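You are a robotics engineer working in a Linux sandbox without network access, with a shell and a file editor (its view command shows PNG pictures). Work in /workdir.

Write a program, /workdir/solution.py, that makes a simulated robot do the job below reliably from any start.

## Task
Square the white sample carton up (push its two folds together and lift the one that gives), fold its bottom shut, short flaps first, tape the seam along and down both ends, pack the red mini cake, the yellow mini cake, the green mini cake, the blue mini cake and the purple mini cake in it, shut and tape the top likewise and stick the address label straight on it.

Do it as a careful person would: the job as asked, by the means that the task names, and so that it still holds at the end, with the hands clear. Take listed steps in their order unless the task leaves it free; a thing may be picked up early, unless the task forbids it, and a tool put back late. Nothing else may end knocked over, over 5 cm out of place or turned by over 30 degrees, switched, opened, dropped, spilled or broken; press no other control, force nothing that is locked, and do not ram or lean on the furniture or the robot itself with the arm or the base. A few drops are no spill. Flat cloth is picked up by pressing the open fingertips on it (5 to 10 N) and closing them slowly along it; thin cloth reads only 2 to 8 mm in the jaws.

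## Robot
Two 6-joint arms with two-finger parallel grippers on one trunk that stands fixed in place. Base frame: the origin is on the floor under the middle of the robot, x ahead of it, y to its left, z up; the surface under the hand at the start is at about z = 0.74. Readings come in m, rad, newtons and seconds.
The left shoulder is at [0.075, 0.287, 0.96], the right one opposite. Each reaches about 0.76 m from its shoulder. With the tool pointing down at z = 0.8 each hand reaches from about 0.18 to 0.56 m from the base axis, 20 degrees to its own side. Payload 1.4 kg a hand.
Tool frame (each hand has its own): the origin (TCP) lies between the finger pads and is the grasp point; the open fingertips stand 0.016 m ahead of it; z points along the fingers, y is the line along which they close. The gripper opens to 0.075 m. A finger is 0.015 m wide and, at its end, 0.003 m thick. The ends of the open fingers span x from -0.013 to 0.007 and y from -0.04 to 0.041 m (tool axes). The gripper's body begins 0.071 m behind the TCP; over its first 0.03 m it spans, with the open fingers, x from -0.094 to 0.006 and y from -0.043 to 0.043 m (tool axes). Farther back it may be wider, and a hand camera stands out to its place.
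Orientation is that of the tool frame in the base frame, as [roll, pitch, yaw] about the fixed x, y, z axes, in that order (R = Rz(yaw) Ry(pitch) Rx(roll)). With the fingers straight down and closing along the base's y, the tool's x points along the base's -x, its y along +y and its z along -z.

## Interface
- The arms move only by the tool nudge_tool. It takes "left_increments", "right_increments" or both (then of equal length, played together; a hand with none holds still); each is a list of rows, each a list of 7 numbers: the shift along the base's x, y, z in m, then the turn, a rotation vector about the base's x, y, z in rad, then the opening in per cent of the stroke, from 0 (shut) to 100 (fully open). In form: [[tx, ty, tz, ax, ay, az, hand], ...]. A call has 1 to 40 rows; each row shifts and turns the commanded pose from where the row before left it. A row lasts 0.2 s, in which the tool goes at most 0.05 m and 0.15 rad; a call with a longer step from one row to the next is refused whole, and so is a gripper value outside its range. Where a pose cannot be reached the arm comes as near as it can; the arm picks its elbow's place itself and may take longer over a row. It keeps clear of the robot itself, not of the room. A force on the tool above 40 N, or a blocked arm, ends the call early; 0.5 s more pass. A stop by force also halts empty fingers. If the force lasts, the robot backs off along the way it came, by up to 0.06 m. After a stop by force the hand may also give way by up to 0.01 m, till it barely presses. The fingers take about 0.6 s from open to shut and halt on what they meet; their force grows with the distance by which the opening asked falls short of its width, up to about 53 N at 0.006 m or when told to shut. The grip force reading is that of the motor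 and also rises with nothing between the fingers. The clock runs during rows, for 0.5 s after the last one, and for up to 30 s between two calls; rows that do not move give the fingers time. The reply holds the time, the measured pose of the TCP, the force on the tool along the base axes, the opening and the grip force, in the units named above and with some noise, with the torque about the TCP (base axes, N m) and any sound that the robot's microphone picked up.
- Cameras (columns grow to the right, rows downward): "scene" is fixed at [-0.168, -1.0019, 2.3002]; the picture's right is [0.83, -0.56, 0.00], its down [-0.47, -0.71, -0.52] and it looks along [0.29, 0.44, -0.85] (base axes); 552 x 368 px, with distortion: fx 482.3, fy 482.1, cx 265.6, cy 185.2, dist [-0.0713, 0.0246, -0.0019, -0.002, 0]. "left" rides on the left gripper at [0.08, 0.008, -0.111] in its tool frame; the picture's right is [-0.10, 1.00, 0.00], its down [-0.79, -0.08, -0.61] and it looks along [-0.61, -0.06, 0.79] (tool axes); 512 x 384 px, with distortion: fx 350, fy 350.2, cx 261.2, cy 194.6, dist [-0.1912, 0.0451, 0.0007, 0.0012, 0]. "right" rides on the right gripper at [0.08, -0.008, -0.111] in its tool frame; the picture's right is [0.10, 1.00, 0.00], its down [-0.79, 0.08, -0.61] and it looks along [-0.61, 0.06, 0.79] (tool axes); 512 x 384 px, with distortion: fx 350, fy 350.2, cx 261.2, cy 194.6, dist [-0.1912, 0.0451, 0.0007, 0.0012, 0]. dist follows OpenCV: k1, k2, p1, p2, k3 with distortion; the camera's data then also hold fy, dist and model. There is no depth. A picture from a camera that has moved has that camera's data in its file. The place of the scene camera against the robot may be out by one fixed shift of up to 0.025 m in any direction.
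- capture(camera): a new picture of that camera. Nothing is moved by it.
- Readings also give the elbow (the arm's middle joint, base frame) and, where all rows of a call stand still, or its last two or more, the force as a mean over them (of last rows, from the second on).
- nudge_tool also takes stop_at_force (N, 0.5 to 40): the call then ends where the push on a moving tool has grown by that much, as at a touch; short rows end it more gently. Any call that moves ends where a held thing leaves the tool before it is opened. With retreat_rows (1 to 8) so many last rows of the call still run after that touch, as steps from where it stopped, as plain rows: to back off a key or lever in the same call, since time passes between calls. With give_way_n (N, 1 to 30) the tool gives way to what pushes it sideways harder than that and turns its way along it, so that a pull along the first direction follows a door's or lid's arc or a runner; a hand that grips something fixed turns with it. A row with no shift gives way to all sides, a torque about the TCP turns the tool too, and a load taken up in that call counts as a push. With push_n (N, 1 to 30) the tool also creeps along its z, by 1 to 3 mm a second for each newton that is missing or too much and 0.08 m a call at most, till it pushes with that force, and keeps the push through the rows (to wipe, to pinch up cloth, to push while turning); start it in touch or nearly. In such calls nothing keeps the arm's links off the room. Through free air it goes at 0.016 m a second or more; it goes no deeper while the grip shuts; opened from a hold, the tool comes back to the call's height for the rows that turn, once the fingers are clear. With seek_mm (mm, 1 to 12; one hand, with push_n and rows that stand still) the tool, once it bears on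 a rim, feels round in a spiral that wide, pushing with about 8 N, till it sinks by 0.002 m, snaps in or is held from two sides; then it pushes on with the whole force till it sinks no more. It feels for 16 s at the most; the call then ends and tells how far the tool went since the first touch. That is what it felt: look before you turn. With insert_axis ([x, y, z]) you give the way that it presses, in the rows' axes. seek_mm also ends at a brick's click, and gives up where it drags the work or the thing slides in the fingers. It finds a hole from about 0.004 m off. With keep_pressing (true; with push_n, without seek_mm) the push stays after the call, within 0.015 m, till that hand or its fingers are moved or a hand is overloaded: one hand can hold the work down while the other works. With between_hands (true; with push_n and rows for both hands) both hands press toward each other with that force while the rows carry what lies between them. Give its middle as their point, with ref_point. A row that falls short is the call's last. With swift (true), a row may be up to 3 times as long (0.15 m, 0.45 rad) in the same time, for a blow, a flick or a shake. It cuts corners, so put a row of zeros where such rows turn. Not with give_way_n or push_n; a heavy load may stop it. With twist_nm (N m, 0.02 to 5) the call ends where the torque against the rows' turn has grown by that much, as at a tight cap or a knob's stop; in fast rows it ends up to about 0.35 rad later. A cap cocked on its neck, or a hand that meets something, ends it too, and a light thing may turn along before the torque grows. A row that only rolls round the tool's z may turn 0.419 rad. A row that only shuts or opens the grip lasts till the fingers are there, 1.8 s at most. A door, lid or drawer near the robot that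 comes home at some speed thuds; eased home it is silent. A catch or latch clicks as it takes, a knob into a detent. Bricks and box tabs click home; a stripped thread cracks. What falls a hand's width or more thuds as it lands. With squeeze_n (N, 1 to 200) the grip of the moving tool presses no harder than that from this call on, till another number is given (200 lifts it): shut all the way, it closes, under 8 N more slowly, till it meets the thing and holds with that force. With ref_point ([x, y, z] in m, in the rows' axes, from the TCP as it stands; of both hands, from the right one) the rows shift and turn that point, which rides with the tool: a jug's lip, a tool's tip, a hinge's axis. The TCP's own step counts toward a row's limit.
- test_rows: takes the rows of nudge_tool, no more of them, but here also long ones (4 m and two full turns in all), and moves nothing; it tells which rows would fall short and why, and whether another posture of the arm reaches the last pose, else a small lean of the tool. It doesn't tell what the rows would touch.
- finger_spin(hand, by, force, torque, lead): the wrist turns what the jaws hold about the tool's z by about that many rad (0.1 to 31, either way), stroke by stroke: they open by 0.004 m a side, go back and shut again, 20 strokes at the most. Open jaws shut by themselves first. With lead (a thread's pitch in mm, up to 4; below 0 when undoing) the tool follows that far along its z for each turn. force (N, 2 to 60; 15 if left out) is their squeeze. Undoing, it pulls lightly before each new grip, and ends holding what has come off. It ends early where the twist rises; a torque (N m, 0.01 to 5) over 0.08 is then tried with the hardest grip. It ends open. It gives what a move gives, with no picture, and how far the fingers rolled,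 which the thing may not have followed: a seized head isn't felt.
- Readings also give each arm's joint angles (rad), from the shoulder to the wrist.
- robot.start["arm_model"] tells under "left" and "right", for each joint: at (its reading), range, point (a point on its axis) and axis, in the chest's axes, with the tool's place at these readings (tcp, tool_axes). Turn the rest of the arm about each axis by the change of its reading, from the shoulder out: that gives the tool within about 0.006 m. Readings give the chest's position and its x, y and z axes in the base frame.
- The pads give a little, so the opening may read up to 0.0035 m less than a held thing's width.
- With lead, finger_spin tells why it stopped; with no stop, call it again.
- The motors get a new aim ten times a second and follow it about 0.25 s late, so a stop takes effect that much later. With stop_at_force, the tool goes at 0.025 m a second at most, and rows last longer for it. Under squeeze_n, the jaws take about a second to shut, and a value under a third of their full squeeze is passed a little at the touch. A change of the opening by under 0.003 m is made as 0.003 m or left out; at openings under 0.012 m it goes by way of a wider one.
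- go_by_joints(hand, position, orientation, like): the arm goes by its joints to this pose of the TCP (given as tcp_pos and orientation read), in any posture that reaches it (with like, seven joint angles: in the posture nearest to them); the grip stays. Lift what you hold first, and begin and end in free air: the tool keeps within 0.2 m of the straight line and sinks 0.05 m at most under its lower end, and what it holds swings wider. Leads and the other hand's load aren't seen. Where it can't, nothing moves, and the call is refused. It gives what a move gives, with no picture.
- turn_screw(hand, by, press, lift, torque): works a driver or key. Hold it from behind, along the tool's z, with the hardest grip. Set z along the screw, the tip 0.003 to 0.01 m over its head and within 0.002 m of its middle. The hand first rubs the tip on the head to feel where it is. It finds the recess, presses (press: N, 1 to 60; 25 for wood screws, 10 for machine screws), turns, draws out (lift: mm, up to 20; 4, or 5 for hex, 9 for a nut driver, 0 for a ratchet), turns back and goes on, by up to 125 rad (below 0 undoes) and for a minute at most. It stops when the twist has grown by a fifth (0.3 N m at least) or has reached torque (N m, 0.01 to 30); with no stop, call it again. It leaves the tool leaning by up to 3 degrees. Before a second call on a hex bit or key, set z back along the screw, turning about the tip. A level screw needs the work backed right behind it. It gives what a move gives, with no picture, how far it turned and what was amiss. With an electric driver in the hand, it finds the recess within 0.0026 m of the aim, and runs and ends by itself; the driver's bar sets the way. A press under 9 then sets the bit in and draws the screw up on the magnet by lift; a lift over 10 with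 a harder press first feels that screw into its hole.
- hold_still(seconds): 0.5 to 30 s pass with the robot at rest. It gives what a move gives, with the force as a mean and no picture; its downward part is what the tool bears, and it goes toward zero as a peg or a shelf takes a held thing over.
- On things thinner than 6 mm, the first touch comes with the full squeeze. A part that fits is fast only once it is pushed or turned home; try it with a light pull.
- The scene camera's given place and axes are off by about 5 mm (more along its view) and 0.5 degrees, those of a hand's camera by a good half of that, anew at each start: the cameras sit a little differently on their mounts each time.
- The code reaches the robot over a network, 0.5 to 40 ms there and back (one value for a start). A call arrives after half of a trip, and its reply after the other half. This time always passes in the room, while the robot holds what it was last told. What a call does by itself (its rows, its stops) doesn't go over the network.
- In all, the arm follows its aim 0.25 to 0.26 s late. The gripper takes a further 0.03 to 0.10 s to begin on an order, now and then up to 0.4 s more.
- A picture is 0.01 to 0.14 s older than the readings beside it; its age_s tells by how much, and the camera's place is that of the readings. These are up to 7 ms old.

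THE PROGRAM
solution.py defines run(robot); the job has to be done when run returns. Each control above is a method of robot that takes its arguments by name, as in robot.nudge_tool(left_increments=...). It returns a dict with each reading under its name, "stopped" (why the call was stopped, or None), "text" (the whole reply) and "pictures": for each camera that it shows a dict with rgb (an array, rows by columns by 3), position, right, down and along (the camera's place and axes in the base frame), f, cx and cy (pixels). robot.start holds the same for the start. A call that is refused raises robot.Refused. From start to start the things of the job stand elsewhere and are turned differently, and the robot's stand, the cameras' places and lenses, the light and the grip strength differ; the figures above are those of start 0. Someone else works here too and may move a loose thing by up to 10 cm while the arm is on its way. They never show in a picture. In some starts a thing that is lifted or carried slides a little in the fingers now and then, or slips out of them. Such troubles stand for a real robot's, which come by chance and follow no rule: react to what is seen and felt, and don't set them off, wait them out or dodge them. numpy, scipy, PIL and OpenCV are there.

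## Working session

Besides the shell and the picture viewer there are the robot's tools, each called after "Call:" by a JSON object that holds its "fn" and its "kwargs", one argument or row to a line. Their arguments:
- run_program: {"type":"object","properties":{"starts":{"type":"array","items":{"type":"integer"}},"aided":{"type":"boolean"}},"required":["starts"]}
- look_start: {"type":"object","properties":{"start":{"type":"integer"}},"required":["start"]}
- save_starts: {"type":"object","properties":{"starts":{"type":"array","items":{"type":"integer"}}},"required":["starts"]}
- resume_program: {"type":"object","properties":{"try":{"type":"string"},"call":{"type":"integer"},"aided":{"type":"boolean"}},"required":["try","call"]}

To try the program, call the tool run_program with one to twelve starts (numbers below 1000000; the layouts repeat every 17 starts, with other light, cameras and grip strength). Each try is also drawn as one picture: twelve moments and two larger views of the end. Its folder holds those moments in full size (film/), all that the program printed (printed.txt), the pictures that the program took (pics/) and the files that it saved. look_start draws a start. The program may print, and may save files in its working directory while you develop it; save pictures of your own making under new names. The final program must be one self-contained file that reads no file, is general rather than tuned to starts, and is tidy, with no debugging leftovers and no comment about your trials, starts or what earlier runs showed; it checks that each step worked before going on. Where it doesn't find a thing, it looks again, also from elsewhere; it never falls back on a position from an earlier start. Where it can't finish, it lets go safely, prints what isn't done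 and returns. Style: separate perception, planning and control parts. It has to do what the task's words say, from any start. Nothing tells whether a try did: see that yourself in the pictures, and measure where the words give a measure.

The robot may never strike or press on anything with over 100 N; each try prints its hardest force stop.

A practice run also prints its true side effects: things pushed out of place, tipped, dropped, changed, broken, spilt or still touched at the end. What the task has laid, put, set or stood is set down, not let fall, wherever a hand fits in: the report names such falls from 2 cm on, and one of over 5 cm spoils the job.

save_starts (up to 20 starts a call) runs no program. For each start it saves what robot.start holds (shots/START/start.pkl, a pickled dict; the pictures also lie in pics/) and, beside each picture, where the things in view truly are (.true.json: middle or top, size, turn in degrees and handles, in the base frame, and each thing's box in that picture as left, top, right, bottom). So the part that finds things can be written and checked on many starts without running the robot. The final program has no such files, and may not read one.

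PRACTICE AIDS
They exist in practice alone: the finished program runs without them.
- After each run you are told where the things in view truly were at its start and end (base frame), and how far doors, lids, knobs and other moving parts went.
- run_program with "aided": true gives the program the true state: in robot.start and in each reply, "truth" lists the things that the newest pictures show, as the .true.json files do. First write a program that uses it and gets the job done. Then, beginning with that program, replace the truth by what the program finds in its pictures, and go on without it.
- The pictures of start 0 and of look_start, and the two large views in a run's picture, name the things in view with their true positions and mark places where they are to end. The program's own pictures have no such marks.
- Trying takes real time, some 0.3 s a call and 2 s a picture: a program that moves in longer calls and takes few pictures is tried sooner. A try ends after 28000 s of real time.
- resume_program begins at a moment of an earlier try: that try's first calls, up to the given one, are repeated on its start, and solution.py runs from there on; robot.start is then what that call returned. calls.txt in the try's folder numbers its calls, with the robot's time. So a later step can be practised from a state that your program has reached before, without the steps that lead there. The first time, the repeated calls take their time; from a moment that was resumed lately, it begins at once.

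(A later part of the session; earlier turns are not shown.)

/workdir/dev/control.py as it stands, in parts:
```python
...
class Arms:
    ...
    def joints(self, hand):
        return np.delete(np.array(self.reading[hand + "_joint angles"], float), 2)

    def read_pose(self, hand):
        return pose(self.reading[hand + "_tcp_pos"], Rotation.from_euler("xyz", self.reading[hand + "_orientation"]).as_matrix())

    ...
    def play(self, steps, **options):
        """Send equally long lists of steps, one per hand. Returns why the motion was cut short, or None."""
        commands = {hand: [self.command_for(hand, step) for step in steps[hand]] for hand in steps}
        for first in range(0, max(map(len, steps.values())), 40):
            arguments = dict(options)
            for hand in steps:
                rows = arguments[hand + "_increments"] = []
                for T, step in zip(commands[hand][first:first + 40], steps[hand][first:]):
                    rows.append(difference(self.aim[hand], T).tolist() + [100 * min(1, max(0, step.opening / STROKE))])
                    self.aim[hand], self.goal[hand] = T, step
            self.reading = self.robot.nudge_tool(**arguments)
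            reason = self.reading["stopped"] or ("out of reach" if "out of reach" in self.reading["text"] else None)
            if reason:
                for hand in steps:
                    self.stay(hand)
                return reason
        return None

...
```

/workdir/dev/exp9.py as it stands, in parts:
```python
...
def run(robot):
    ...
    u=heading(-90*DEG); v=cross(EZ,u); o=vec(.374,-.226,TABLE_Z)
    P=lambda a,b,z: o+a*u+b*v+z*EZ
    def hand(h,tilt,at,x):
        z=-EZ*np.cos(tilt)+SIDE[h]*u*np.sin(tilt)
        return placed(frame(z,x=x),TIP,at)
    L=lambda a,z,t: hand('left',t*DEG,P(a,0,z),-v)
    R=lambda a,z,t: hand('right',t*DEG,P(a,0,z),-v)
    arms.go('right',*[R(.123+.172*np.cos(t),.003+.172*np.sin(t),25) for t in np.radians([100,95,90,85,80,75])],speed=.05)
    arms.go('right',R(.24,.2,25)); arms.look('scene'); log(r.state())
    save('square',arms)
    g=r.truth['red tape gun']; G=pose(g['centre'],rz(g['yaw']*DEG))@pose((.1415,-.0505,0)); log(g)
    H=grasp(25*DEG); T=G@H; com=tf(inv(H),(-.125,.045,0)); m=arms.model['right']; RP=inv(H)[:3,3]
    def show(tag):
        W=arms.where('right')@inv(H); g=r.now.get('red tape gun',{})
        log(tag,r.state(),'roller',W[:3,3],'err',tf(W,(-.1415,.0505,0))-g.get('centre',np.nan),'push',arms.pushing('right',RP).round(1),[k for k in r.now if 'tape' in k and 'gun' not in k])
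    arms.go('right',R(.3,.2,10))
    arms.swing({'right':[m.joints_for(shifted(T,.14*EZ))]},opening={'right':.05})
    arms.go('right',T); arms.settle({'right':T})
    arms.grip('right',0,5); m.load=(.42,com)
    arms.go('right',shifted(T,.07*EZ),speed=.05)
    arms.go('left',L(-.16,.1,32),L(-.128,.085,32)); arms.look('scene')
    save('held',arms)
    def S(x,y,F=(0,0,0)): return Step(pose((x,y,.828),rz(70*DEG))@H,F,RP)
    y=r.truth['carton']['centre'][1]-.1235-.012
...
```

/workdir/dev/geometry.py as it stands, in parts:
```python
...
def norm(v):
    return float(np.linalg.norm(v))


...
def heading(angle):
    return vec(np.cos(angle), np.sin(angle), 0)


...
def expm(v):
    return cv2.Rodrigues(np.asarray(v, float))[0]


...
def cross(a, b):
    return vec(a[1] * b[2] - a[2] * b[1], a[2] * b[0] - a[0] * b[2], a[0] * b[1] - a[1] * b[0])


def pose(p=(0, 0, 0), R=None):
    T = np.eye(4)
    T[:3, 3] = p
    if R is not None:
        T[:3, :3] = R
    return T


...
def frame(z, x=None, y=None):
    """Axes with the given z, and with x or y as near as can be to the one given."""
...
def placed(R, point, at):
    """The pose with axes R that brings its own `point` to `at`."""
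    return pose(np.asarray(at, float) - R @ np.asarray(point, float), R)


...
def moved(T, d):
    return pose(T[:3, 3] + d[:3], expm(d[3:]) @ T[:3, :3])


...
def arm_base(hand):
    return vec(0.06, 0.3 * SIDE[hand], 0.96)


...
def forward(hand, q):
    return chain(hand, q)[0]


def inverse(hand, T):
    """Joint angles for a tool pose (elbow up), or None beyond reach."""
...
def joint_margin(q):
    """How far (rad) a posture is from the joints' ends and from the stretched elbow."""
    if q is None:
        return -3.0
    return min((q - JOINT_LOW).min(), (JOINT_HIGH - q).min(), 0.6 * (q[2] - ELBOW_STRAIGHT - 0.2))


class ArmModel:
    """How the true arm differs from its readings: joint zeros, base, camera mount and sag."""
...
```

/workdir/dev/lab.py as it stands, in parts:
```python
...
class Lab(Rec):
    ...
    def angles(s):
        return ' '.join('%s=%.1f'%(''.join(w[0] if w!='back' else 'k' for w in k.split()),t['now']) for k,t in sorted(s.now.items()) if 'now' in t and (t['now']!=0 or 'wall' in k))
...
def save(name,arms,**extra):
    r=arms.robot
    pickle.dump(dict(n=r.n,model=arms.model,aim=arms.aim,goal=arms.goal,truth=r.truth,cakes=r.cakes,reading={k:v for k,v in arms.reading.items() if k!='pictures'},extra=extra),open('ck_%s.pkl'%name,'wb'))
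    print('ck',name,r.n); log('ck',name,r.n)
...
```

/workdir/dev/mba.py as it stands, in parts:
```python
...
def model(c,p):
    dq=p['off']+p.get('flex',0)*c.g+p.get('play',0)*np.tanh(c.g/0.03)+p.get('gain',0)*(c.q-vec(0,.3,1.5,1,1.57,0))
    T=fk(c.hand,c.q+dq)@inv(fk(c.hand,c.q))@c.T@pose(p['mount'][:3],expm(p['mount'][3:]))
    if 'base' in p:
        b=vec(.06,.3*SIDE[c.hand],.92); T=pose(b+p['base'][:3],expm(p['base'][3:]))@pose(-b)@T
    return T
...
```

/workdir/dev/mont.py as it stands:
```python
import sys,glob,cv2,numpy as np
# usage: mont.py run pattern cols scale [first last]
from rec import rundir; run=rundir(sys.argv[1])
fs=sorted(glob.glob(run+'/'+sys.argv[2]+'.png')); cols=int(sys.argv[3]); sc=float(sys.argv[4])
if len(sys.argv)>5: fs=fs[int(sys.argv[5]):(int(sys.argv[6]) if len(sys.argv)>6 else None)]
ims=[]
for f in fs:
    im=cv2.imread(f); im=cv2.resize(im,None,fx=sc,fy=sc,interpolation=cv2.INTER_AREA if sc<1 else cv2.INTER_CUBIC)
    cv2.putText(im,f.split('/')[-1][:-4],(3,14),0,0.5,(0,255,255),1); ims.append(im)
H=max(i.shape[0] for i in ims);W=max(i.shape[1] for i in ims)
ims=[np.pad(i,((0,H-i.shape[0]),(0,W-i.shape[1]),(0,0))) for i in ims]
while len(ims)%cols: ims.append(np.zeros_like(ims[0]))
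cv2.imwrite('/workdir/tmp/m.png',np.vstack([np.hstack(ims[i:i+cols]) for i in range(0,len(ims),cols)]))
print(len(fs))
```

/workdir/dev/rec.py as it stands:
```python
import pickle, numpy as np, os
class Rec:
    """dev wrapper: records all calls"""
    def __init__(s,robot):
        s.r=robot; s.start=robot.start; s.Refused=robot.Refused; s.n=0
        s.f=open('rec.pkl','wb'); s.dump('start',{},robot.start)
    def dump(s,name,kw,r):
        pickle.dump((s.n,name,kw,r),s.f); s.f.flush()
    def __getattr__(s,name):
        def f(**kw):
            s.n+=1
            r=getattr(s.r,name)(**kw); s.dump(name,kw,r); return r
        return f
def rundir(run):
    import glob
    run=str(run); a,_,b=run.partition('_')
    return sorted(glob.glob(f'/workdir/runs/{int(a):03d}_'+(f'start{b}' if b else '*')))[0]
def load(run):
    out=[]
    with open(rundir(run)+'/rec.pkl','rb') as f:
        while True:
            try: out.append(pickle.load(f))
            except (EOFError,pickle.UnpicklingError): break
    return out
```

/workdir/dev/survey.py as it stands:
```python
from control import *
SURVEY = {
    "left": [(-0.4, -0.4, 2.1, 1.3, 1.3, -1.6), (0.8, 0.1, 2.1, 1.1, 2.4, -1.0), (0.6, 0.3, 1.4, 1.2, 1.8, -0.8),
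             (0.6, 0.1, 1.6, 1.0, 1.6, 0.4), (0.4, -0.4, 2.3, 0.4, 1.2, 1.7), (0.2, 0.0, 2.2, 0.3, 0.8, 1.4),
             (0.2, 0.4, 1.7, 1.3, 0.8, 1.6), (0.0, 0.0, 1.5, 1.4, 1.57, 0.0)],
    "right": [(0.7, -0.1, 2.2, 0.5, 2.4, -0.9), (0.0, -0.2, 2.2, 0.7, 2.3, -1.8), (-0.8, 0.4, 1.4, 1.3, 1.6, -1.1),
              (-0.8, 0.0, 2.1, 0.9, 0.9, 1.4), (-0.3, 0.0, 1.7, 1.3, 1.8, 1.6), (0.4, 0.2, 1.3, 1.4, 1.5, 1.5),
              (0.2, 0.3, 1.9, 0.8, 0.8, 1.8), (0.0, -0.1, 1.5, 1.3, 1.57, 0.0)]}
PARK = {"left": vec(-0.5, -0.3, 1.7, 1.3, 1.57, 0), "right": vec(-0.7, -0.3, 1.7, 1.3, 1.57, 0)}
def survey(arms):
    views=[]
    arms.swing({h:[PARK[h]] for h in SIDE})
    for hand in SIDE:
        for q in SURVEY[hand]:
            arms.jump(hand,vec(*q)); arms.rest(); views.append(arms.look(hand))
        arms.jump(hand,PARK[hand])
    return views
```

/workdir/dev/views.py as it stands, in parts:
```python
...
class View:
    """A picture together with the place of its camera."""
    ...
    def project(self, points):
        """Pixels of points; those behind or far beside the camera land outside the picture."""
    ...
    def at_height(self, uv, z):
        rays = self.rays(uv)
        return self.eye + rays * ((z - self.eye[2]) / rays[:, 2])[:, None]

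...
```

```bash
cd /workdir/dev; sed -i "s/arms.go('right',R(.24,.2,25))/arms.go('right',R(.24,.18,0))/; s/arms.go('right',R(.3,.2,10))/arms.go('right',R(.3,.18,0))/" exp9.py; cat > dry.py <<'EOF'
"""dry run of a dev program against an ideal robot: finds unreachable poses before a real run"""
import sys, importlib, os, pickle
from lab import *
class Dry:
    class Refused(Exception): pass
    def __init__(s,run,call):
        rec=[x for x in load(run) if x[0]<=call]
        s.r={k:v for k,v in rec[-1][3].items()}; s.pics={}
        for x in load('6_3')[:53]+rec: s.pics.update(x[3].get('pictures',{}))
        s.r['pictures']=s.pics; s.start=s.r; s.t=0
        s.T={h:forward(h,np.delete(s.r[h+'_joint angles'],2)) for h in SIDE}
    def reply(s):
        r=dict(s.r); r['stopped']=None; r['text']=''
        for h in SIDE:
            q=inverse(h,s.T[h])
            if q is not None:
                r[h+'_joint angles']=np.insert(q,2,0); r[h+'_tcp_pos']=s.T[h][:3,3]; r[h+'_orientation']=Rotation.from_matrix(s.T[h][:3,:3]).as_euler('xyz')
        return r
    def nudge_tool(s,**k):
        n=0
        for h in SIDE:
            for row in k.get(h+'_increments',[]):
                assert norm(row[:3])<=.05 and norm(row[3:6])<=.15, row
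                s.T[h]=moved(s.T[h],np.array(row[:6]))
            n=max(n,len(k.get(h+'_increments',[])))
        s.t+=n*.2+.5; return s.reply()
    def go_by_joints(s,hand,position,orientation,like=None):
        s.T[hand]=pose(position,Rotation.from_euler('xyz',orientation).as_matrix()); s.t+=2; return s.reply()
    def hold_still(s,seconds): s.t+=seconds; return s.reply()
    def capture(s,camera): return s.reply()
os.makedirs('/workdir/tmp/dry',exist_ok=True); os.chdir('/workdir/tmp/dry')
d=Dry(sys.argv[2],int(sys.argv[3])); importlib.import_module(sys.argv[1]).run(d); print('dry ok, %.0f s'%d.t)
EOF
python dry.py exp9 14_3 138
```

```text
ck square 141
ck held 149
ck laid 159
dry ok, 33 s
```

Call:
{"fn": "resume_program", "kwargs": {
  "try": "014_start3",
  "call": 138,
  "aided": true
}}

```text
start 3: the program ran to its end; ended at 181 s after 25 calls; force stops 0; side effects: so carton left is still touched; so gun is still touched; picture: runs/020_start3/film.png
truly, at the start (base frame, m): white sample carton middle [0.372, -0.214, 0.742], turned -88.0 degrees; mini cake middle [0.294, 0.19, 0.76], turned 18.0 degrees; white sample carton inside top [0.327, -0.216, 0.828], turned -88.0 degrees; mini cake middle [0.327, 0.031, 0.76], turned -106.0 degrees; mini cake middle [0.42, -0.016, 0.76], turned -171.0 degrees; mini cake middle [0.541, -0.087, 0.76], turned 9.0 degrees; mini cake middle [0.376, 0.221, 0.76], turned -108.0 degrees; address label middle [0.537, 0.071, 0.815], turned -88.0 degrees; white sample carton left bottom flap middle [0.28, -0.183, 0.749], turned to 0.0 degrees (shut 90.0, open 0.0); white sample carton left wall middle [0.37, -0.179, 0.749], turned to 2.0 degrees (shut 90.0, open 0.0); white sample carton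 front bottom flap middle [0.278, -0.218, 0.742], turned to 0.0 degrees (shut 90.0, open 0.0); white sample carton left top flap middle [0.46, -0.175, 0.749], turned to 0.0 degrees (shut 90.0, open 0.0); white sample carton front top flap middle [0.465, -0.21, 0.742], turned to 0.0 degrees (shut 90.0, open 0.0); white sample carton back bottom flap middle [0.285, -0.388, 0.752], turned to 0.0 degrees (shut 90.0, open 0.0); white sample carton back wall middle [0.379, -0.384, 0.752], turned to 178.0 degrees (shut 90.0, open 0.0); white sample carton right bottom flap middle [0.29, -0.423, 0.745], turned to -0.0 degrees (shut 90.0, open 0.0)
truly, at the end (base frame, m): white sample carton middle [0.395, -0.209, 0.742], turned -81.0 degrees; mini cake middle [0.294, 0.19, 0.76], turned 18.0 degrees; mini cake middle [0.327, 0.031, 0.76], turned -106.0 degrees; mini cake middle [0.42, -0.014, 0.76], turned -170.0 degrees; mini cake middle [0.541, -0.087, 0.76], turned 9.0 degrees; mini cake middle [0.376, 0.221, 0.76], turned -108.0 degrees; address label middle [0.537, 0.071, 0.815], turned -88.0 degrees; white sample carton left wall middle [0.376, -0.093, 0.829], turned to 87.3 degrees (shut 90.0, open 0.0); red tape gun middle [0.376, -0.493, 0.832], turned 70.0 degrees; white sample carton left top flap middle [0.465, -0.079, 0.829], turned to 1.3 degrees (shut 90.0, open 0.0); white sample carton left bottom flap middle [0.288, -0.107, 0.829], turned to -0.0 degrees (shut 90.0, open 0.0); white sample carton back wall middle [0.396, -0.217, 0.915], turned to 92.7 degrees (shut 90.0, open 0.0); white sample carton back top flap middle [0.489, -0.202, 0.915], turned to 0.5 degrees (shut 90.0, open 0.0); white sample carton back bottom flap middle [0.303, -0.231, 0.915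], turned to 0.0 degrees (shut 90.0, open 0.0); white sample carton front bottom flap middle [0.302, -0.224, 0.742], turned to 0.5 degrees (shut 90.0, open 0.0); white sample carton right bottom flap middle [0.325, -0.347, 0.828], turned to 0.2 degrees (shut 90.0, open 0.0)
truly, parts that move: white sample carton left bottom flap turns from 90 (shut) to 0 (open) degrees: 0 at the start, 0 to 0 on the way, -0 at the end; white sample carton left wall turns from 90 (shut) to 0 (open) degrees: 2 at the start, 2 to 105.2 on the way, 87.3 at the end; white sample carton front bottom flap turns from 90 (shut) to 0 (open) degrees: 0 at the start, 0 to 0.5 on the way, 0.5 at the end; white sample carton left top flap turns from 90 (shut) to 0 (open) degrees: 0 at the start, 0 to 1.3 on the way, 1.3 at the end; white sample carton front top flap turns from 90 (shut) to 0 (open) degrees: 0 at the start, 0 to 0 on the way, 0 at the end; white sample carton back bottom flap turns from 90 (shut) to 0 (open) degrees: 0 at the start, 0 to 0 on the way, 0 at the end; white sample carton back wall turns from 90 (shut) to 0 (open) degrees: 178 at the start, 74.8 to 178 on the way, 92.7 at the end; white sample carton right bottom flap turns from 90 (shut) to 0 (open) degrees: -0 at the start, -0 to 0.2 on the way, 0.2 at the end
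ck square 141
ck held 151
ck laid 161
```

```bash
cd /workdir/dev; cat ../runs/020_start3/log.txt; python mont.py 20 'pics/*scene' 2 1.3 -4
```

```text
[141] kw=86.9 ltf=1.3 lw=93.1 rbf=0.2 rw=93.1 [0.374, -0.223, 0.742] yaw -90.0 tilt 0
ck square 141
{'name': 'red tape gun', 'centre': [0.459, -0.624, 0.769], 'size': [0.307, 0.125, 0.058], 'yaw': 12.0, 'tilt': 0, 'foot_top_z': [0.74, 0.798], 'handles': [[0.372, -0.661, 0.769]]}
ck held 151
near [152] ktf=0.5 kw=86.9 fbf=0.5 ltf=1.3 lw=93.1 rbf=0.2 [0.374, -0.223, 0.742] yaw -90.0 tilt 0 roller [ 0.363 -0.39   0.826] err [-0.    -0.003 -0.   ] push [-0.5 -0.6  0.3] []
touch [154] ktf=0.5 kw=86.9 fbf=0.5 ltf=1.3 lw=93.1 rbf=0.2 rw=93.1 [0.374, -0.223, 0.742] yaw -90.0 tilt 0 roller [ 0.358 -0.36   0.825] err [ 0.001 -0.003 -0.   ] push [ 0.5  0.4 -0.1] []
press [156] ktf=0.5 kw=86.9 fbf=0.5 ltf=1.3 lw=93.1 rbf=0.2 rw=93.1 [0.371, -0.214, 0.742] yaw -92.0 tilt 0 roller [ 0.35  -0.346  0.833] err [ 0.001 -0.001 -0.   ] push [ 0.6  5.6 -0.1] []
0.38 [157] ktf=0.5 kw=86.5 fbf=0.5 ltf=1.3 lw=93.5 rbf=0.2 rw=93.5 [0.372, -0.214, 0.742] yaw -91.0 tilt 0 roller [ 0.364 -0.345  0.835] err [-0.    -0.001 -0.   ] push [ 1.5  6.3 -0.7] []
0.4 [158] ktf=0.5 kw=86.8 fbf=0.5 ltf=1.3 lw=93.2 rbf=0.2 rw=93.2 [0.377, -0.212, 0.742] yaw -89.0 tilt 0 roller [ 0.386 -0.344  0.836] err [-0.    -0.001 -0.   ] push [ 1.   5.4 -0.3] []
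0.42 [159] ktf=0.5 kw=87.1 fbf=0.5 ltf=1.3 lw=92.9 rbf=0.2 rw=92.9 [0.383, -0.211, 0.742] yaw -86.0 tilt 0 roller [ 0.407 -0.342  0.837] err [ 0.    -0.001 -0.001] push [ 0.6  4.6 -0.1] []
0.45 [160] ktf=0.5 kw=87.9 fbf=0.5 ltf=1.3 lw=92.1 rbf=0.2 rw=92.1 [0.394, -0.209, 0.742] yaw -81.0 tilt 0 roller [ 0.436 -0.337  0.841] err [-0.    -0.001  0.   ] push [ 0.3  3.8 -0.1] []
ck laid 161
off [162] ktf=0.5 kw=92.7 fbf=0.5 ltf=1.3 lw=87.3 rbf=0.2 rw=87.3 [0.395, -0.209, 0.742] yaw -81.0 tilt 0 roller [ 0.471 -0.38   0.832] err [-0.    -0.003 -0.   ] push [ 0.2  0.4 -0.4] []
4
```

View /workdir/tmp/m.png

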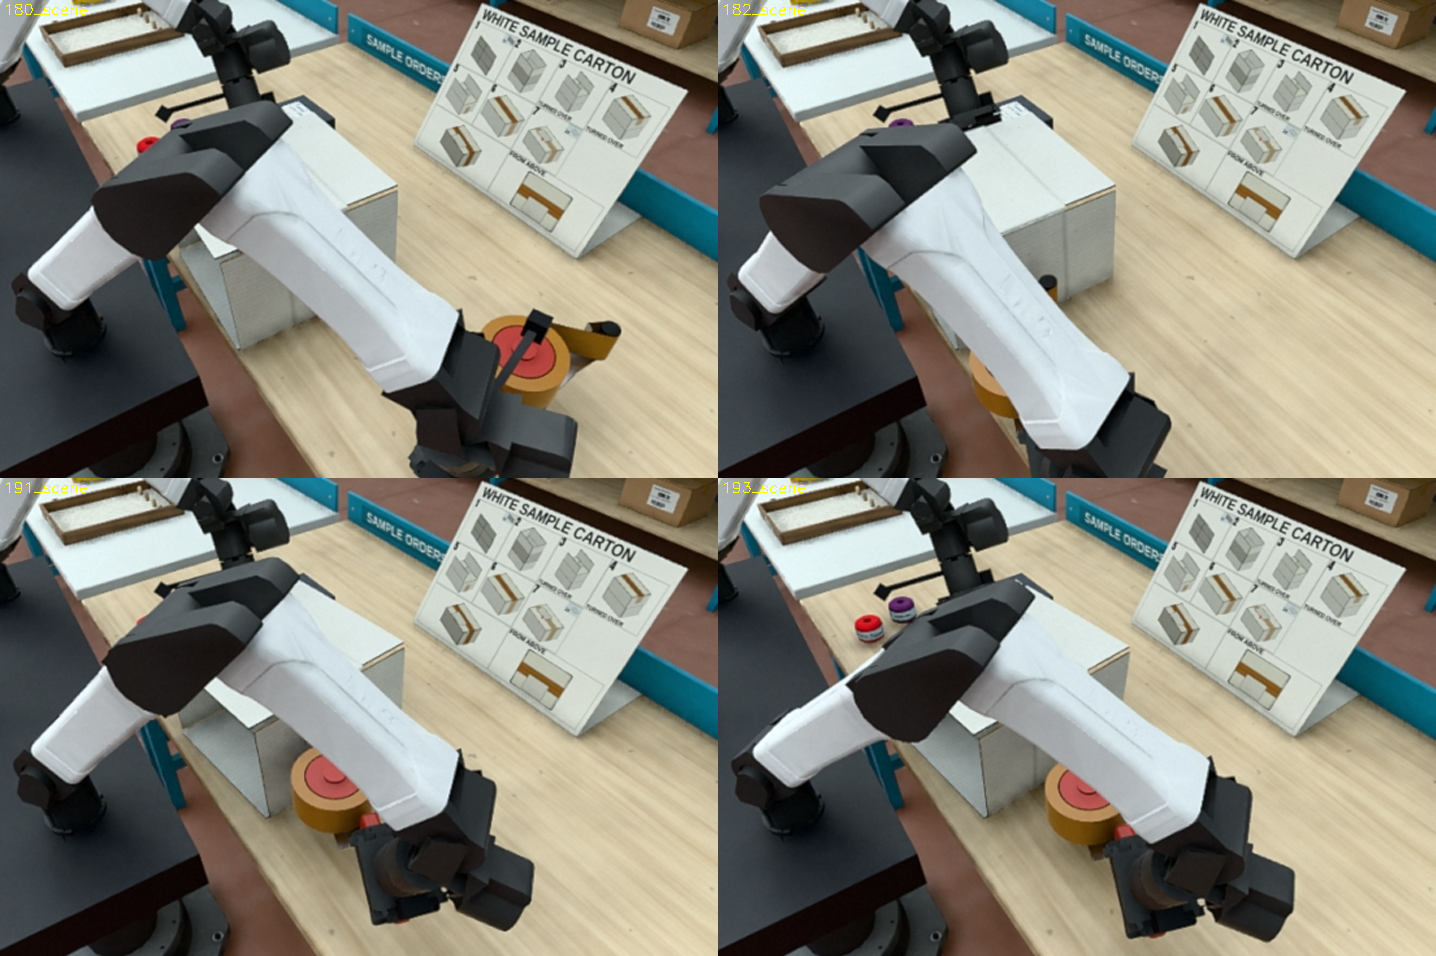

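```bash
cd /workdir
cd dev; python mont.py 16 'film/*' 4 0.7 4 12; ls ../runs/016_start3/film; python -c "
import cv2;print(cv2.imread('/workdir/runs/020_start3/film.png').shape)"
```

```text
8
00_40s.png
01_46s.png
02_46s.png
03_46s.png
04_52s.png
05_56s.png
06_56s.png
07_66s.png
08_67s.png
09_72s.png
10_72s.png
11_72s.png
(1000, 1280, 3)
```

View /workdir/runs/020_start3/film.png

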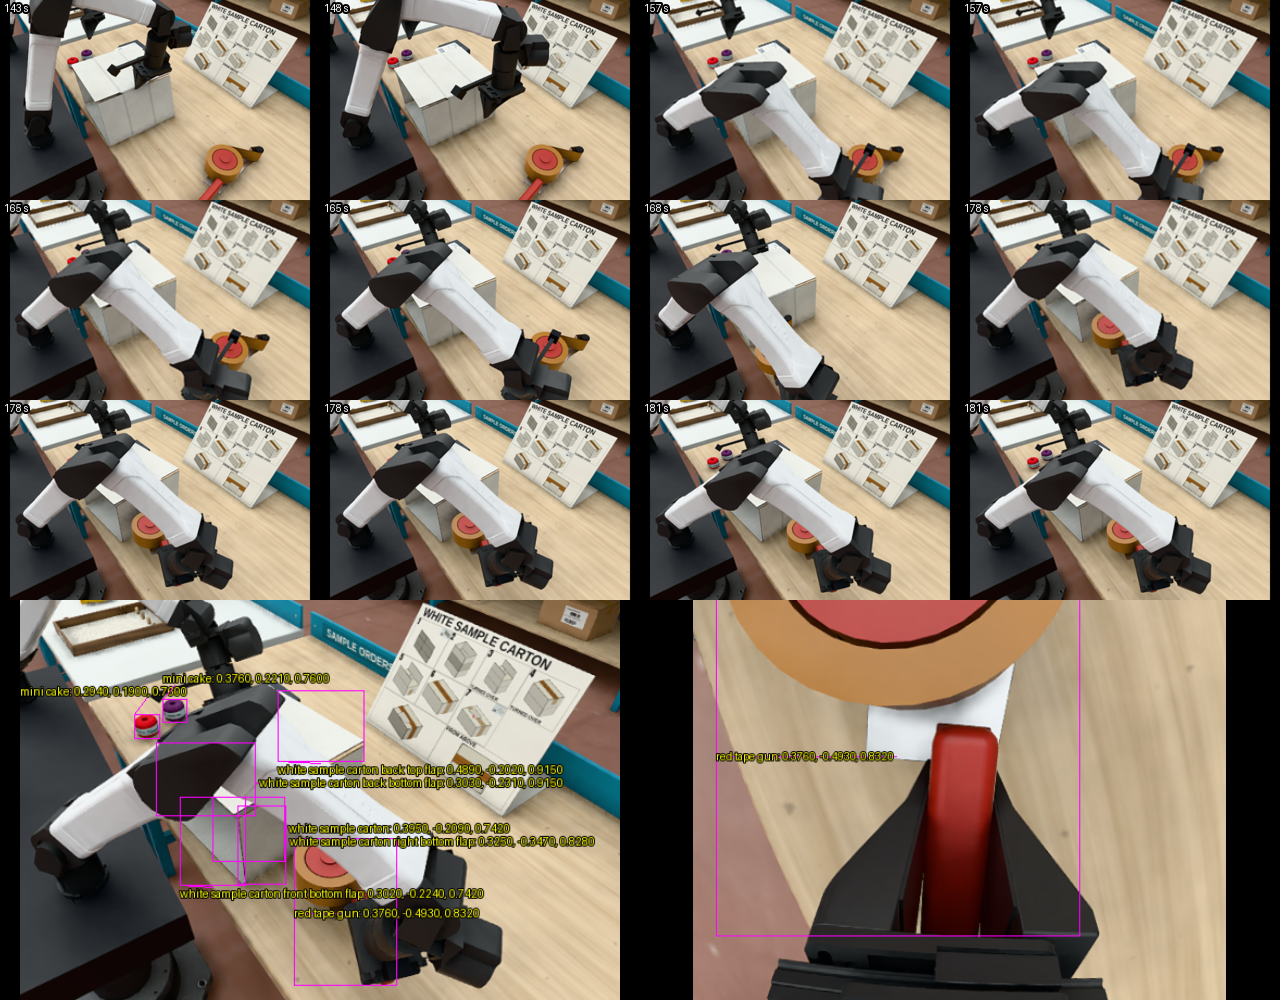

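```bash
cd /workdir/dev; cat > planning.py <<'EOF'
from survey import *


# =====================================================================================
# Planning: clearances and paths
# =====================================================================================
def balls(a, b, radius, count):
    """A row of spheres (x, y, z, radius) from a to b."""
    return np.c_[np.linspace(a, b, count), np.full(count, radius)]


def hand_balls(hand, opening):
    """Spheres that cover the gripper and its camera in the tool frame; the first four are the fingers' ends."""
    half = opening / 2
    fingers = [(x, side * (half + y), z, r) for x, y, z, r in (
        (-0.002, 0, 0.011, 0.005), (-0.004, 0, -0.004, 0.009), (-0.009, 0.001, -0.024, 0.014), (-0.008, 0.007, -0.052, 0.015),
        (-0.03, 0.007, -0.052, 0.015)) for side in (-1, 1)]
    body = [(x, y, -0.088, 0.02) for x in (-0.012, -0.044, -0.076) for y in (-0.027, 0, 0.027)]
    camera = vec(0.08, 0.008 * SIDE[hand], -0.115)
    return np.vstack([fingers, body, balls((-0.044, 0, -0.125), (-0.044, 0, -0.18), 0.038, 3),
                      balls((0, 0, -0.112), camera, 0.008, 5)[:-1], np.r_[camera, 0.018]])


def turns(axis, angles):
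    """Rotations about a coordinate axis by many angles."""
    i, j = (axis + 1) % 3, (axis + 2) % 3
    R = np.zeros((len(angles), 3, 3))
    R[:, axis, axis] = 1
    R[:, i, i] = R[:, j, j] = np.cos(angles)
    R[:, j, i] = np.sin(angles)
    R[:, i, j] = -R[:, j, i]
    return R


def arm_balls(model, postures, in_hand):
    """Centres (posture, sphere, xyz) and radii of the spheres of a hand and of its arm."""
    s, q = -SIDE[model.hand], np.atleast_2d(postures) + model.zeros
    R = turns(2, s * q[:, 0])
    shoulder = arm_base(model.hand) + 0.02 * R[:, :, 0]
    R = R @ turns(1, q[:, 1])
    elbow = shoulder + 0.264 * R[:, :, 2]
    R = R @ turns(1, q[:, 2] - PI / 2)
    heel, knuckle = elbow + 0.06 * R[:, :, 2] + 0.06 * R[:, :, 0], elbow + R @ vec(0.245, 0, 0.06)
    R = R @ turns(1, q[:, 3])
    wrist = knuckle + 0.074 * R[:, :, 0]
    motor = wrist + 0.06 * R[:, :, 2]
    R = R @ turns(2, -s * (q[:, 4] - PI / 2)) @ turns(0, s * q[:, 5]) @ TOOL_AXES
    tool = wrist[:, None] + (in_hand[:, :3] + WRIST_TO_TCP) @ R.transpose(0, 2, 1)
    links = ([motor, (motor + knuckle) / 2] + list(np.linspace(knuckle, heel, 5)) + list(np.linspace(elbow, shoulder, 5)[:3]))
    radii = [0.04, 0.036] + [0.042] * 5 + [0.048] * 3
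    return tf(model.base, np.concatenate([tool, np.stack(links, 1)], 1)), np.r_[in_hand[:, 3], radii]


class Block:
    """A box-shaped obstacle, given by its range along each axis of a frame."""

    def __init__(self, T, x, y, z):
        self.T, self.half = T @ pose(np.mean([x, y, z], 1)), np.abs(np.diff([x, y, z]).ravel()) / 2

    def distance(self, points):
        outside = np.abs((points - self.T[:3, 3]) @ self.T[:3, :3]) - self.half
        return np.sqrt((np.maximum(outside, 0) ** 2).sum(-1)) + np.minimum(outside.max(-1), 0)


TABLE = Block(np.eye(4), (-2, 2), (-2, 2), (0, TABLE_Z))
TRUNK = [Block(np.eye(4), (-0.3, 0.135), (-0.46, 0.46), (0.7, 0.905)), Block(np.eye(4), (-0.1, 0.06), (-0.06, 0.06), (0.9, 2))]


def gaps(centres, radii, blocks):
    """For each posture, the least distance between its spheres and the blocks."""
    return np.min([(block.distance(centres) - radii).min(-1) for block in blocks], 0)


def gaps_between(a, b):
    """For each posture, the least distance between two sets of spheres."""
    (A, ra), (B, rb) = a, b
    square = (A ** 2).sum(-1)[:, :, None] + (B ** 2).sum(-1)[:, None] - 2 * A @ B.transpose(0, 2, 1)
    return (np.sqrt(np.maximum(square, 0)) - ra[:, None] - rb).min((1, 2))
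EOF
cat > ovl.py <<'EOF'
from planning import *
from lab import *
import sys
ims=[]
for run,ck in (('20_3','held'),('16_3','held'),('18_3','t80')):
    d=pickle.load(open(rundir(run)+'/ck_%s.pkl'%ck,'rb'))
    rec=[x for x in load(run) if x[1]=='capture' and 'scene' in x[3]['pictures']]
    for x in (rec[0],rec[-1]):
        r=x[3]; v=View(r['pictures']['scene']); im=cv2.resize(cv2.convertScaleAbs(v.rgb[...,::-1].copy(),alpha=1.5,beta=20),None,fx=1.4,fy=1.4)
        for h in SIDE:
            q=np.delete(r[h+'_joint angles'],2)
            C,R=arm_balls(d['model'][h],q,hand_balls(h,r[h+'_grip_width']))
            uv=v.project(C[0]); z=tf(inv(v.T),C[0])[:,2]
            for p,rr,zz in zip(uv,R,z): cv2.circle(im,tuple((p*1.4).astype(int)),int(1.4*rr*482/zz),(0,255,0),1)
        for b in TRUNK[:1]:
            P=tf(b.T,np.array([[1,-1,1],[1,1,1],[-1,1,1],[-1,-1,1]])*b.half); cv2.polylines(im,[(v.project(P)*1.4).astype(np.int32)],True,(0,0,255))
        ims.append(im)
cv2.imwrite('/workdir/tmp/m.png',np.vstack([np.hstack(ims[0:2]),np.hstack([ims[3],ims[5]])]))
EOF
python ovl.py
```

```text
Traceback (most recent call last):
  File "/workdir/dev/ovl.py", line 11, in <module>
    q=np.delete(r[h+'_joint angles'],2)
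                ~^^^^^^^^^^^^^^^^^^^
KeyError: 'left_joint angles'
```

View /workdir/tmp/m.png

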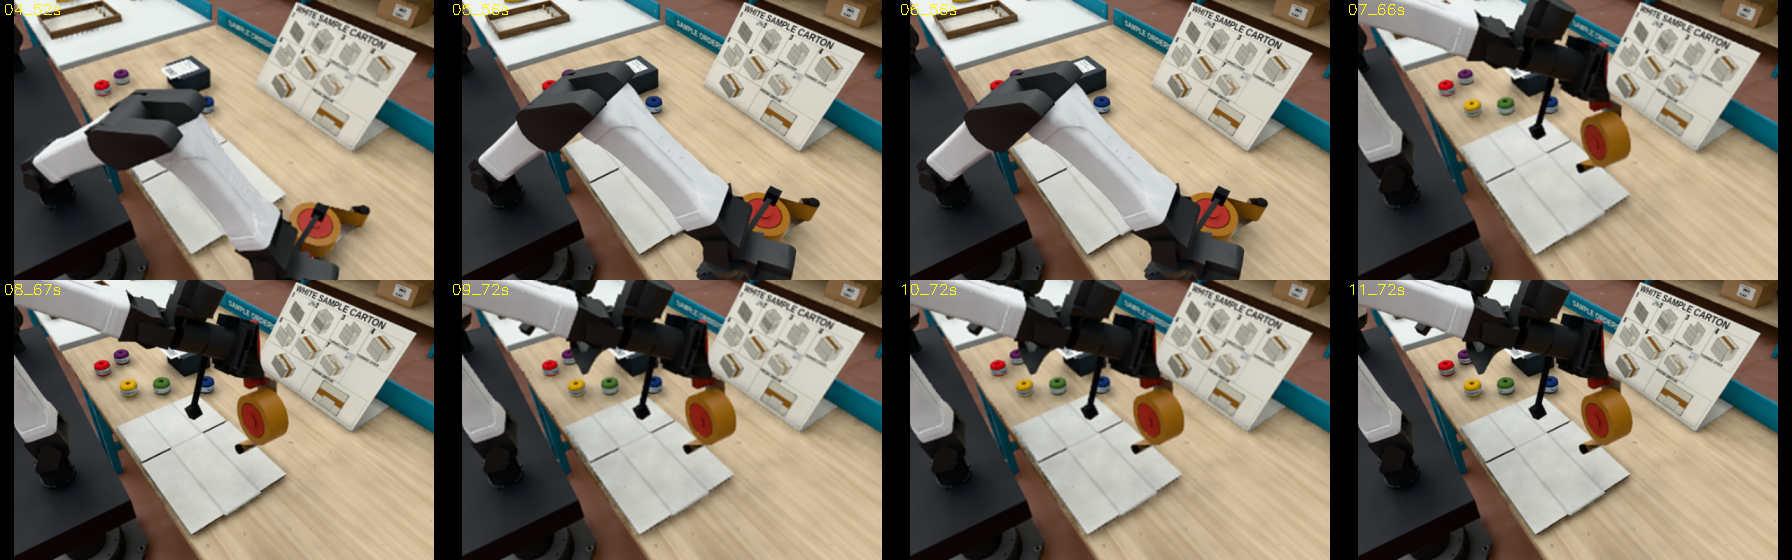

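```bash
cd /workdir/dev; python - <<'EOF'
s=open('ovl.py').read()
s=s.replace("rec=[x for x in load(run) if x[1]=='capture' and 'scene' in x[3]['pictures']]","al=load(run); rec=[(0,0,0,{**[y for y in al[:k] if 'left_tcp_pos' in y[3]][-1][3],**x[3]}) for k,x in enumerate(al) if x[1]=='capture' and 'scene' in x[3]['pictures']]")
open('ovl.py','w').write(s)
EOF
python ovl.py
```

```text
(no output)
```

View /workdir/tmp/m.png

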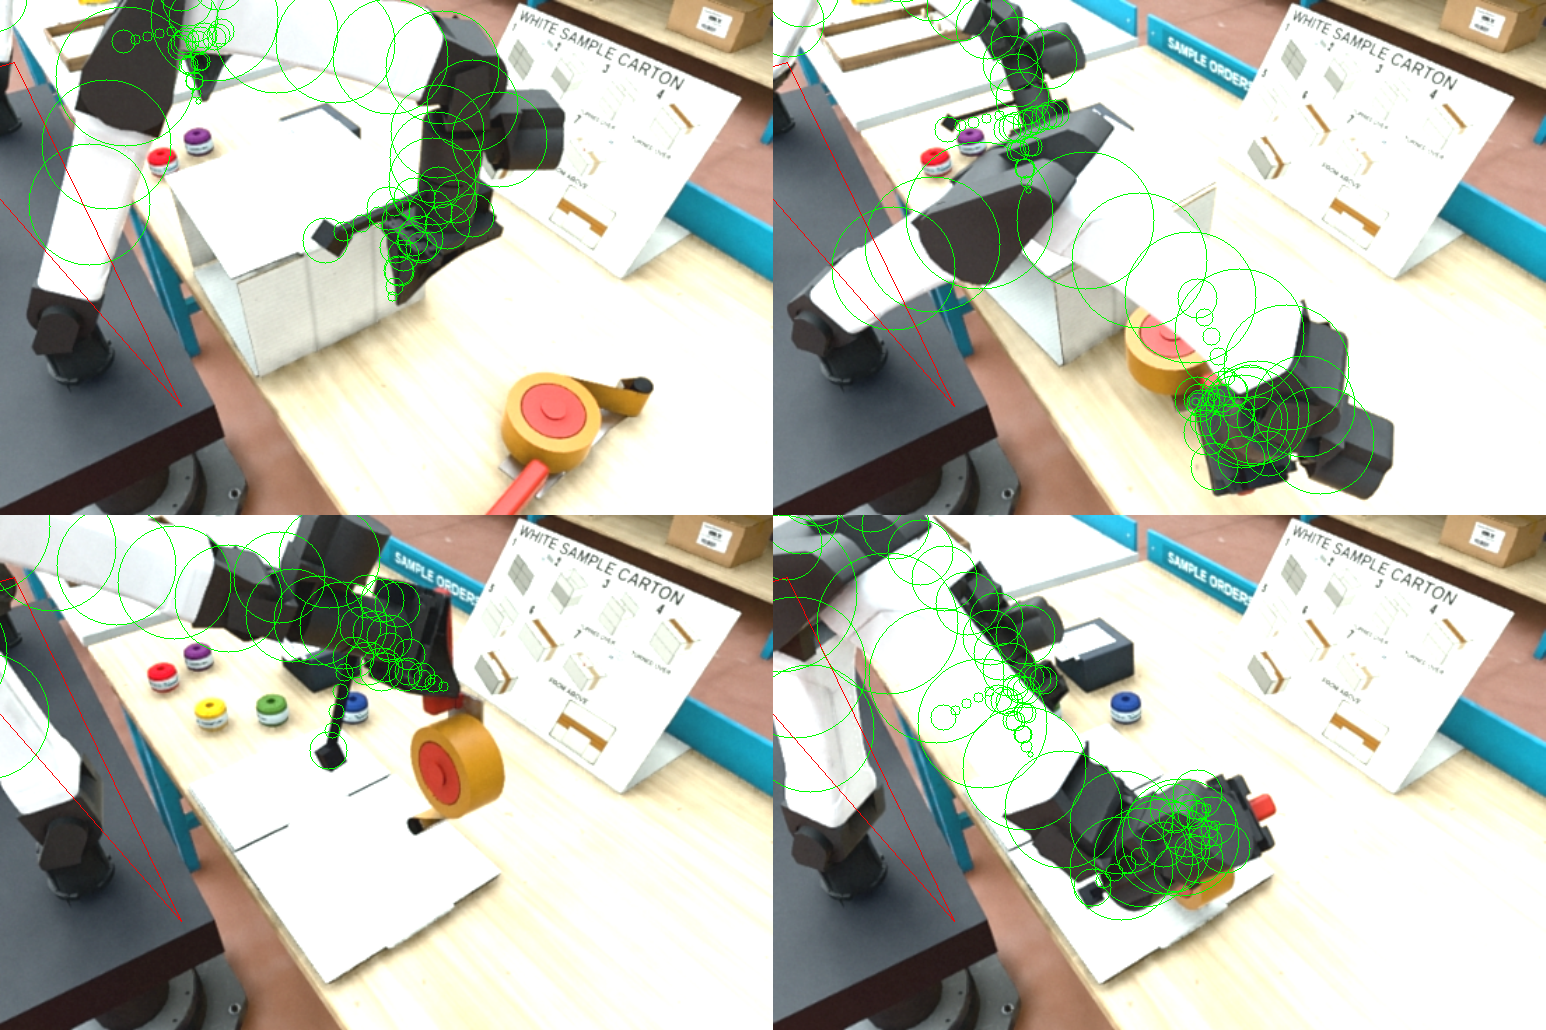

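```bash
cd /workdir/dev; python - <<'EOF'
from planning import *
from lab import *
x=[x for x in load('20_3') if x[1]=='capture'][0][3]; v=View(x['pictures']['scene'])
for z in (.84,.86,.88,.9,.92): print(z,v.at_height([[152,289],[11,43],[0,345]],z).round(3).tolist(), v.at_height([[56,255]],z).round(3))
EOF
```

```text
0.84 [[0.168, -0.427, 0.84], [0.142, 0.642, 0.84], [-0.047, -0.398, 0.84]] [[ 0.06 -0.28  0.84]]
0.86 [[0.166, -0.441, 0.86], [0.141, 0.589, 0.86], [-0.042, -0.414, 0.86]] [[ 0.062 -0.299  0.86 ]]
0.88 [[0.164, -0.456, 0.88], [0.14, 0.536, 0.88], [-0.036, -0.429, 0.88]] [[ 0.064 -0.319  0.88 ]]
0.9 [[0.162, -0.47, 0.9], [0.139, 0.483, 0.9], [-0.03, -0.445, 0.9]] [[ 0.066 -0.339  0.9  ]]
0.92 [[0.16, -0.485, 0.92], [0.138, 0.43, 0.92], [-0.025, -0.46, 0.92]] [[ 0.067 -0.359  0.92 ]]
```

```bash
cd /workdir/dev; python - <<'EOF'
s=open('planning.py').read()
s=s.replace("""        (-0.002, 0, 0.011, 0.005), (-0.004, 0, -0.004, 0.009), (-0.009, 0.001, -0.024, 0.014), (-0.008, 0.007, -0.052, 0.015),
        (-0.03, 0.007, -0.052, 0.015)) for side in (-1, 1)]""","""        (-0.002, 0, 0.011, 0.005), (-0.004, 0, -0.004, 0.009), (-0.009, 0.001, -0.024, 0.014), (-0.008, 0.007, -0.052, 0.015),
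        (-0.035, 0.007, -0.052, 0.015), (-0.06, 0.007, -0.066, 0.013)) for side in (-1, 1)]""")
s=s.replace("motor = wrist + 0.06 * R[:, :, 2]","motor = wrist + 0.066 * R[:, :, 2]")
s=s.replace("Block(np.eye(4), (-0.3, 0.135), (-0.46, 0.46), (0.7, 0.905))","Block(np.eye(4), (-0.3, 0.155), (-0.47, 0.47), (0.7, 0.89))")
s+='''

class Room:
    """Judges the postures of one arm among the obstacles and beside the other arm."""

    def __init__(self, model, in_hand, blocks, other=None):
        self.model, self.in_hand, self.blocks, self.other = model, in_hand, blocks, other

    def clearance(self, postures):
        own = arm_balls(self.model, postures, self.in_hand)
        gap = gaps(*own, self.blocks)
        return gap if self.other is None else np.minimum(gap, gaps_between(own, self.other))

    def route(self, start, goal, wanted=0.025, tries=600):
        """Postures that lead from start to goal by straight joint moves, or None."""
        ends, spare = np.array([start, goal]), self.clearance([start, goal]) - 0.003

        def free(a, b):
            q = np.linspace(a, b, int(np.abs(b - a).max() / 0.04) + 2)
            needed = np.minimum(wanted, (spare + 0.04 * np.abs(q[:, None] - ends).max(-1)).min(1))
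            return bool((self.clearance(q) >= needed).all())

        if free(start, goal):
            return [goal]
        random = np.random.default_rng(0)
        trees = [[start]], [[goal]]
        for k in range(tries):
            centre = start + (goal - start) * random.random() + vec(0, -0.25, -0.1, 0, 0, 0)
            target = np.clip(centre + random.normal(0, min(0.8, 0.2 + k / 200), 6), JOINT_LOW + 0.08, JOINT_HIGH - 0.08)
            target[2] = max(target[2], 0.7)
            reached = []
            for tree in trees:
                path = min(tree, key=lambda path: norm(path[-1] - target))
                for part in (1, 0.4):
                    q = path[-1] + (target - path[-1]) * part
                    if free(path[-1], q):
                        tree.append(path + [q])
                        reached += [tree[-1]] * (part == 1)
                        break
            if len(reached) == 2:
                path = reached[0] + reached[1][-2::-1]
                for _ in range(3):
                    path = [q for a, b in zip(path, path[1:]) for q in (a, (a + b) / 2)] + [goal]
                    short, k = [start], 0
                    while k < len(path) - 1:
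                        k = next(j for j in range(len(path) - 1, k, -1) if j == k + 1 or free(path[k], path[j]))
                        short.append(path[k])
                    path = short
                return path[1:]
        return None
'''
open('planning.py','w').write(s)
EOF
cat > tumb0.py <<'EOF'
from planning import *
import itertools
np.set_printoptions(precision=2,suppress=True,linewidth=200)
# tumble feasibility: box centre c, yaw; tool inward alpha, in-plane dir from angle b0 (0=+v, 90=down), roll psi about tool z
def tool(h,c,yaw,alpha,beta,psi):
    u=heading(yaw); v=cross(EZ,u); n=SIDE[h]*u; d=np.cos(beta)*v-np.sin(beta)*EZ
    z=np.cos(alpha)*d+np.sin(alpha)*n
    return placed(frame(z,x=n)@rz(psi),TIP,c-n*.1235)
for cx,cy,yaw in ((.38,-.15,-90),(.42,-.15,-90),(.46,-.15,-90),(.38,0,-90),(.44,0,-90),(.38,-.22,-90),(.42,-.2,-105)):
  for span in (90,180):
    out=[]
    for h in SIDE:
        m=ArmModel(h); best=[]
        for alpha,b0,psi in itertools.product((30,40,50,60,70),range(-90,50,15),(0,45,-45,90,-90,135,-135,180)):
            sc=9
            for t in np.linspace(0,1,7):
                z=.74+(.09 if span==90 else .135)*(1-t)+(.135 if span==90 else .055)*t+.06*np.sin(PI*t)
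                c=vec(cx,cy,z); q=inverse(h,tool(h,c,yaw*DEG,alpha*DEG,(b0+span*t)*DEG,psi*DEG)); sc=min(sc,joint_margin(q))
                if sc<0: break
                u=heading(yaw*DEG); B=Block(pose(c,expm(-u*span*t*DEG*-1)@np.c_[u,cross(EZ,u),EZ]),(-.1235,.1235),(-.135,.135),(-.089,.089))
                C,R=arm_balls(m,q,hand_balls(h,0))
                sc=min(sc,10*gaps(C,R,TRUNK+[TABLE])[0],20*gaps(C[:,6:],R[6:],[B])[0]+.05)
            best.append((round(sc,2),alpha,b0,psi))
        out.append(sorted(best)[::-1][:3])
    print(cx,cy,yaw,span,[[tuple(float(x) for x in t) for t in o] for o in out])
EOF
python tumb0.py
```

```text
0.38 -0.15 -90 90 [[(0.41, 50.0, 45.0, 45.0), (0.41, 40.0, 30.0, 45.0), (0.4, 50.0, 30.0, 90.0)], [(0.19, 40.0, 15.0, 0.0), (0.16, 40.0, 15.0, -45.0), (0.15, 50.0, 15.0, 0.0)]]
0.38 -0.15 -90 180 [[(-0.0, 70.0, 30.0, 180.0), (-0.0, 70.0, 30.0, -135.0), (-0.0, 60.0, 15.0, 0.0)], [(-0.0, 30.0, 15.0, 0.0), (-0.01, 60.0, 30.0, 90.0), (-0.01, 50.0, 45.0, -90.0)]]
0.42 -0.15 -90 90 [[(0.43, 50.0, 30.0, 45.0), (0.37, 60.0, 30.0, 45.0), (0.34, 60.0, 30.0, 135.0)], [(0.12, 40.0, 15.0, 0.0), (0.1, 50.0, 15.0, 45.0), (0.08, 30.0, 15.0, -45.0)]]
0.42 -0.15 -90 180 [[(-0.0, 30.0, 15.0, 0.0), (-0.02, 70.0, 30.0, 45.0), (-0.02, 70.0, 0.0, 45.0)], [(-0.0, 50.0, 45.0, 0.0), (-0.0, 30.0, 30.0, 45.0), (-0.0, 30.0, 15.0, 0.0)]]
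0.46 -0.15 -90 90 [[(0.41, 60.0, 30.0, 45.0), (0.33, 60.0, 30.0, 180.0), (0.3, 60.0, 45.0, 45.0)], [(0.01, 50.0, 15.0, 45.0), (-0.0, 70.0, 45.0, 0.0), (-0.0, 40.0, 15.0, 0.0)]]
0.46 -0.15 -90 180 [[(-0.0, 30.0, 15.0, 0.0), (-0.0, 30.0, 0.0, 135.0), (-0.01, 40.0, 45.0, 0.0)], [(-0.0, 30.0, 15.0, 0.0), (-0.01, 70.0, 15.0, 0.0), (-0.02, 40.0, 45.0, 45.0)]]
0.38 0 -90 90 [[(0.36, 60.0, 30.0, 45.0), (0.3, 70.0, 30.0, 45.0), (0.3, 60.0, 30.0, 90.0)], [(0.36, 60.0, 30.0, -45.0), (0.3, 70.0, 30.0, -45.0), (0.3, 60.0, 30.0, -90.0)]]
0.38 0 -90 180 [[(-0.0, 50.0, 15.0, 45.0), (-0.01, 70.0, 45.0, 180.0), (-0.01, 50.0, 15.0, 135.0)], [(-0.0, 50.0, 15.0, -45.0), (-0.01, 70.0, 45.0, 180.0), (-0.01, 50.0, 15.0, -135.0)]]
0.44 0 -90 90 [[(0.29, 70.0, 30.0, 0.0), (0.26, 70.0, 15.0, 45.0), (0.23, 70.0, 30.0, 45.0)], [(0.29, 70.0, 30.0, 0.0), (0.26, 70.0, 15.0, -45.0), (0.23, 70.0, 30.0, -45.0)]]
0.44 0 -90 180 [[(-0.0, 70.0, 0.0, 45.0), (-0.0, 30.0, 15.0, 0.0), (-0.01, 60.0, 15.0, 180.0)], [(-0.0, 70.0, 0.0, -45.0), (-0.0, 30.0, 15.0, 0.0), (-0.01, 60.0, 15.0, 180.0)]]
0.38 -0.22 -90 90 [[(0.42, 50.0, 30.0, 90.0), (0.42, 40.0, 30.0, 45.0), (0.37, 60.0, 45.0, 180.0)], [(0.06, 40.0, 15.0, 45.0), (0.05, 30.0, 15.0, -45.0), (0.03, 40.0, 15.0, 0.0)]]
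0.38 -0.22 -90 180 [[(-0.0, 40.0, 0.0, 90.0), (-0.0, 30.0, 15.0, -135.0), (-0.01, 60.0, 0.0, 90.0)], [(-0.0, 50.0, 30.0, -135.0), (-0.0, 30.0, 15.0, 0.0), (-0.01, 70.0, 45.0, 135.0)]]
0.42 -0.2 -105 90 [[(0.27, 70.0, 15.0, 45.0), (0.2, 70.0, 15.0, 180.0), (0.18, 50.0, 15.0, 0.0)], [(0.22, 50.0, 15.0, -45.0), (0.2, 50.0, 15.0, 0.0), (0.15, 60.0, 15.0, -45.0)]]
0.42 -0.2 -105 180 [[(-0.0, 70.0, 30.0, 0.0), (-0.0, 70.0, 0.0, 0.0), (-0.0, 30.0, 15.0, 0.0)], [(-0.0, 70.0, 15.0, -45.0), (-0.01, 70.0, 45.0, -45.0), (-0.02, 50.0, 15.0, 180.0)]]
```

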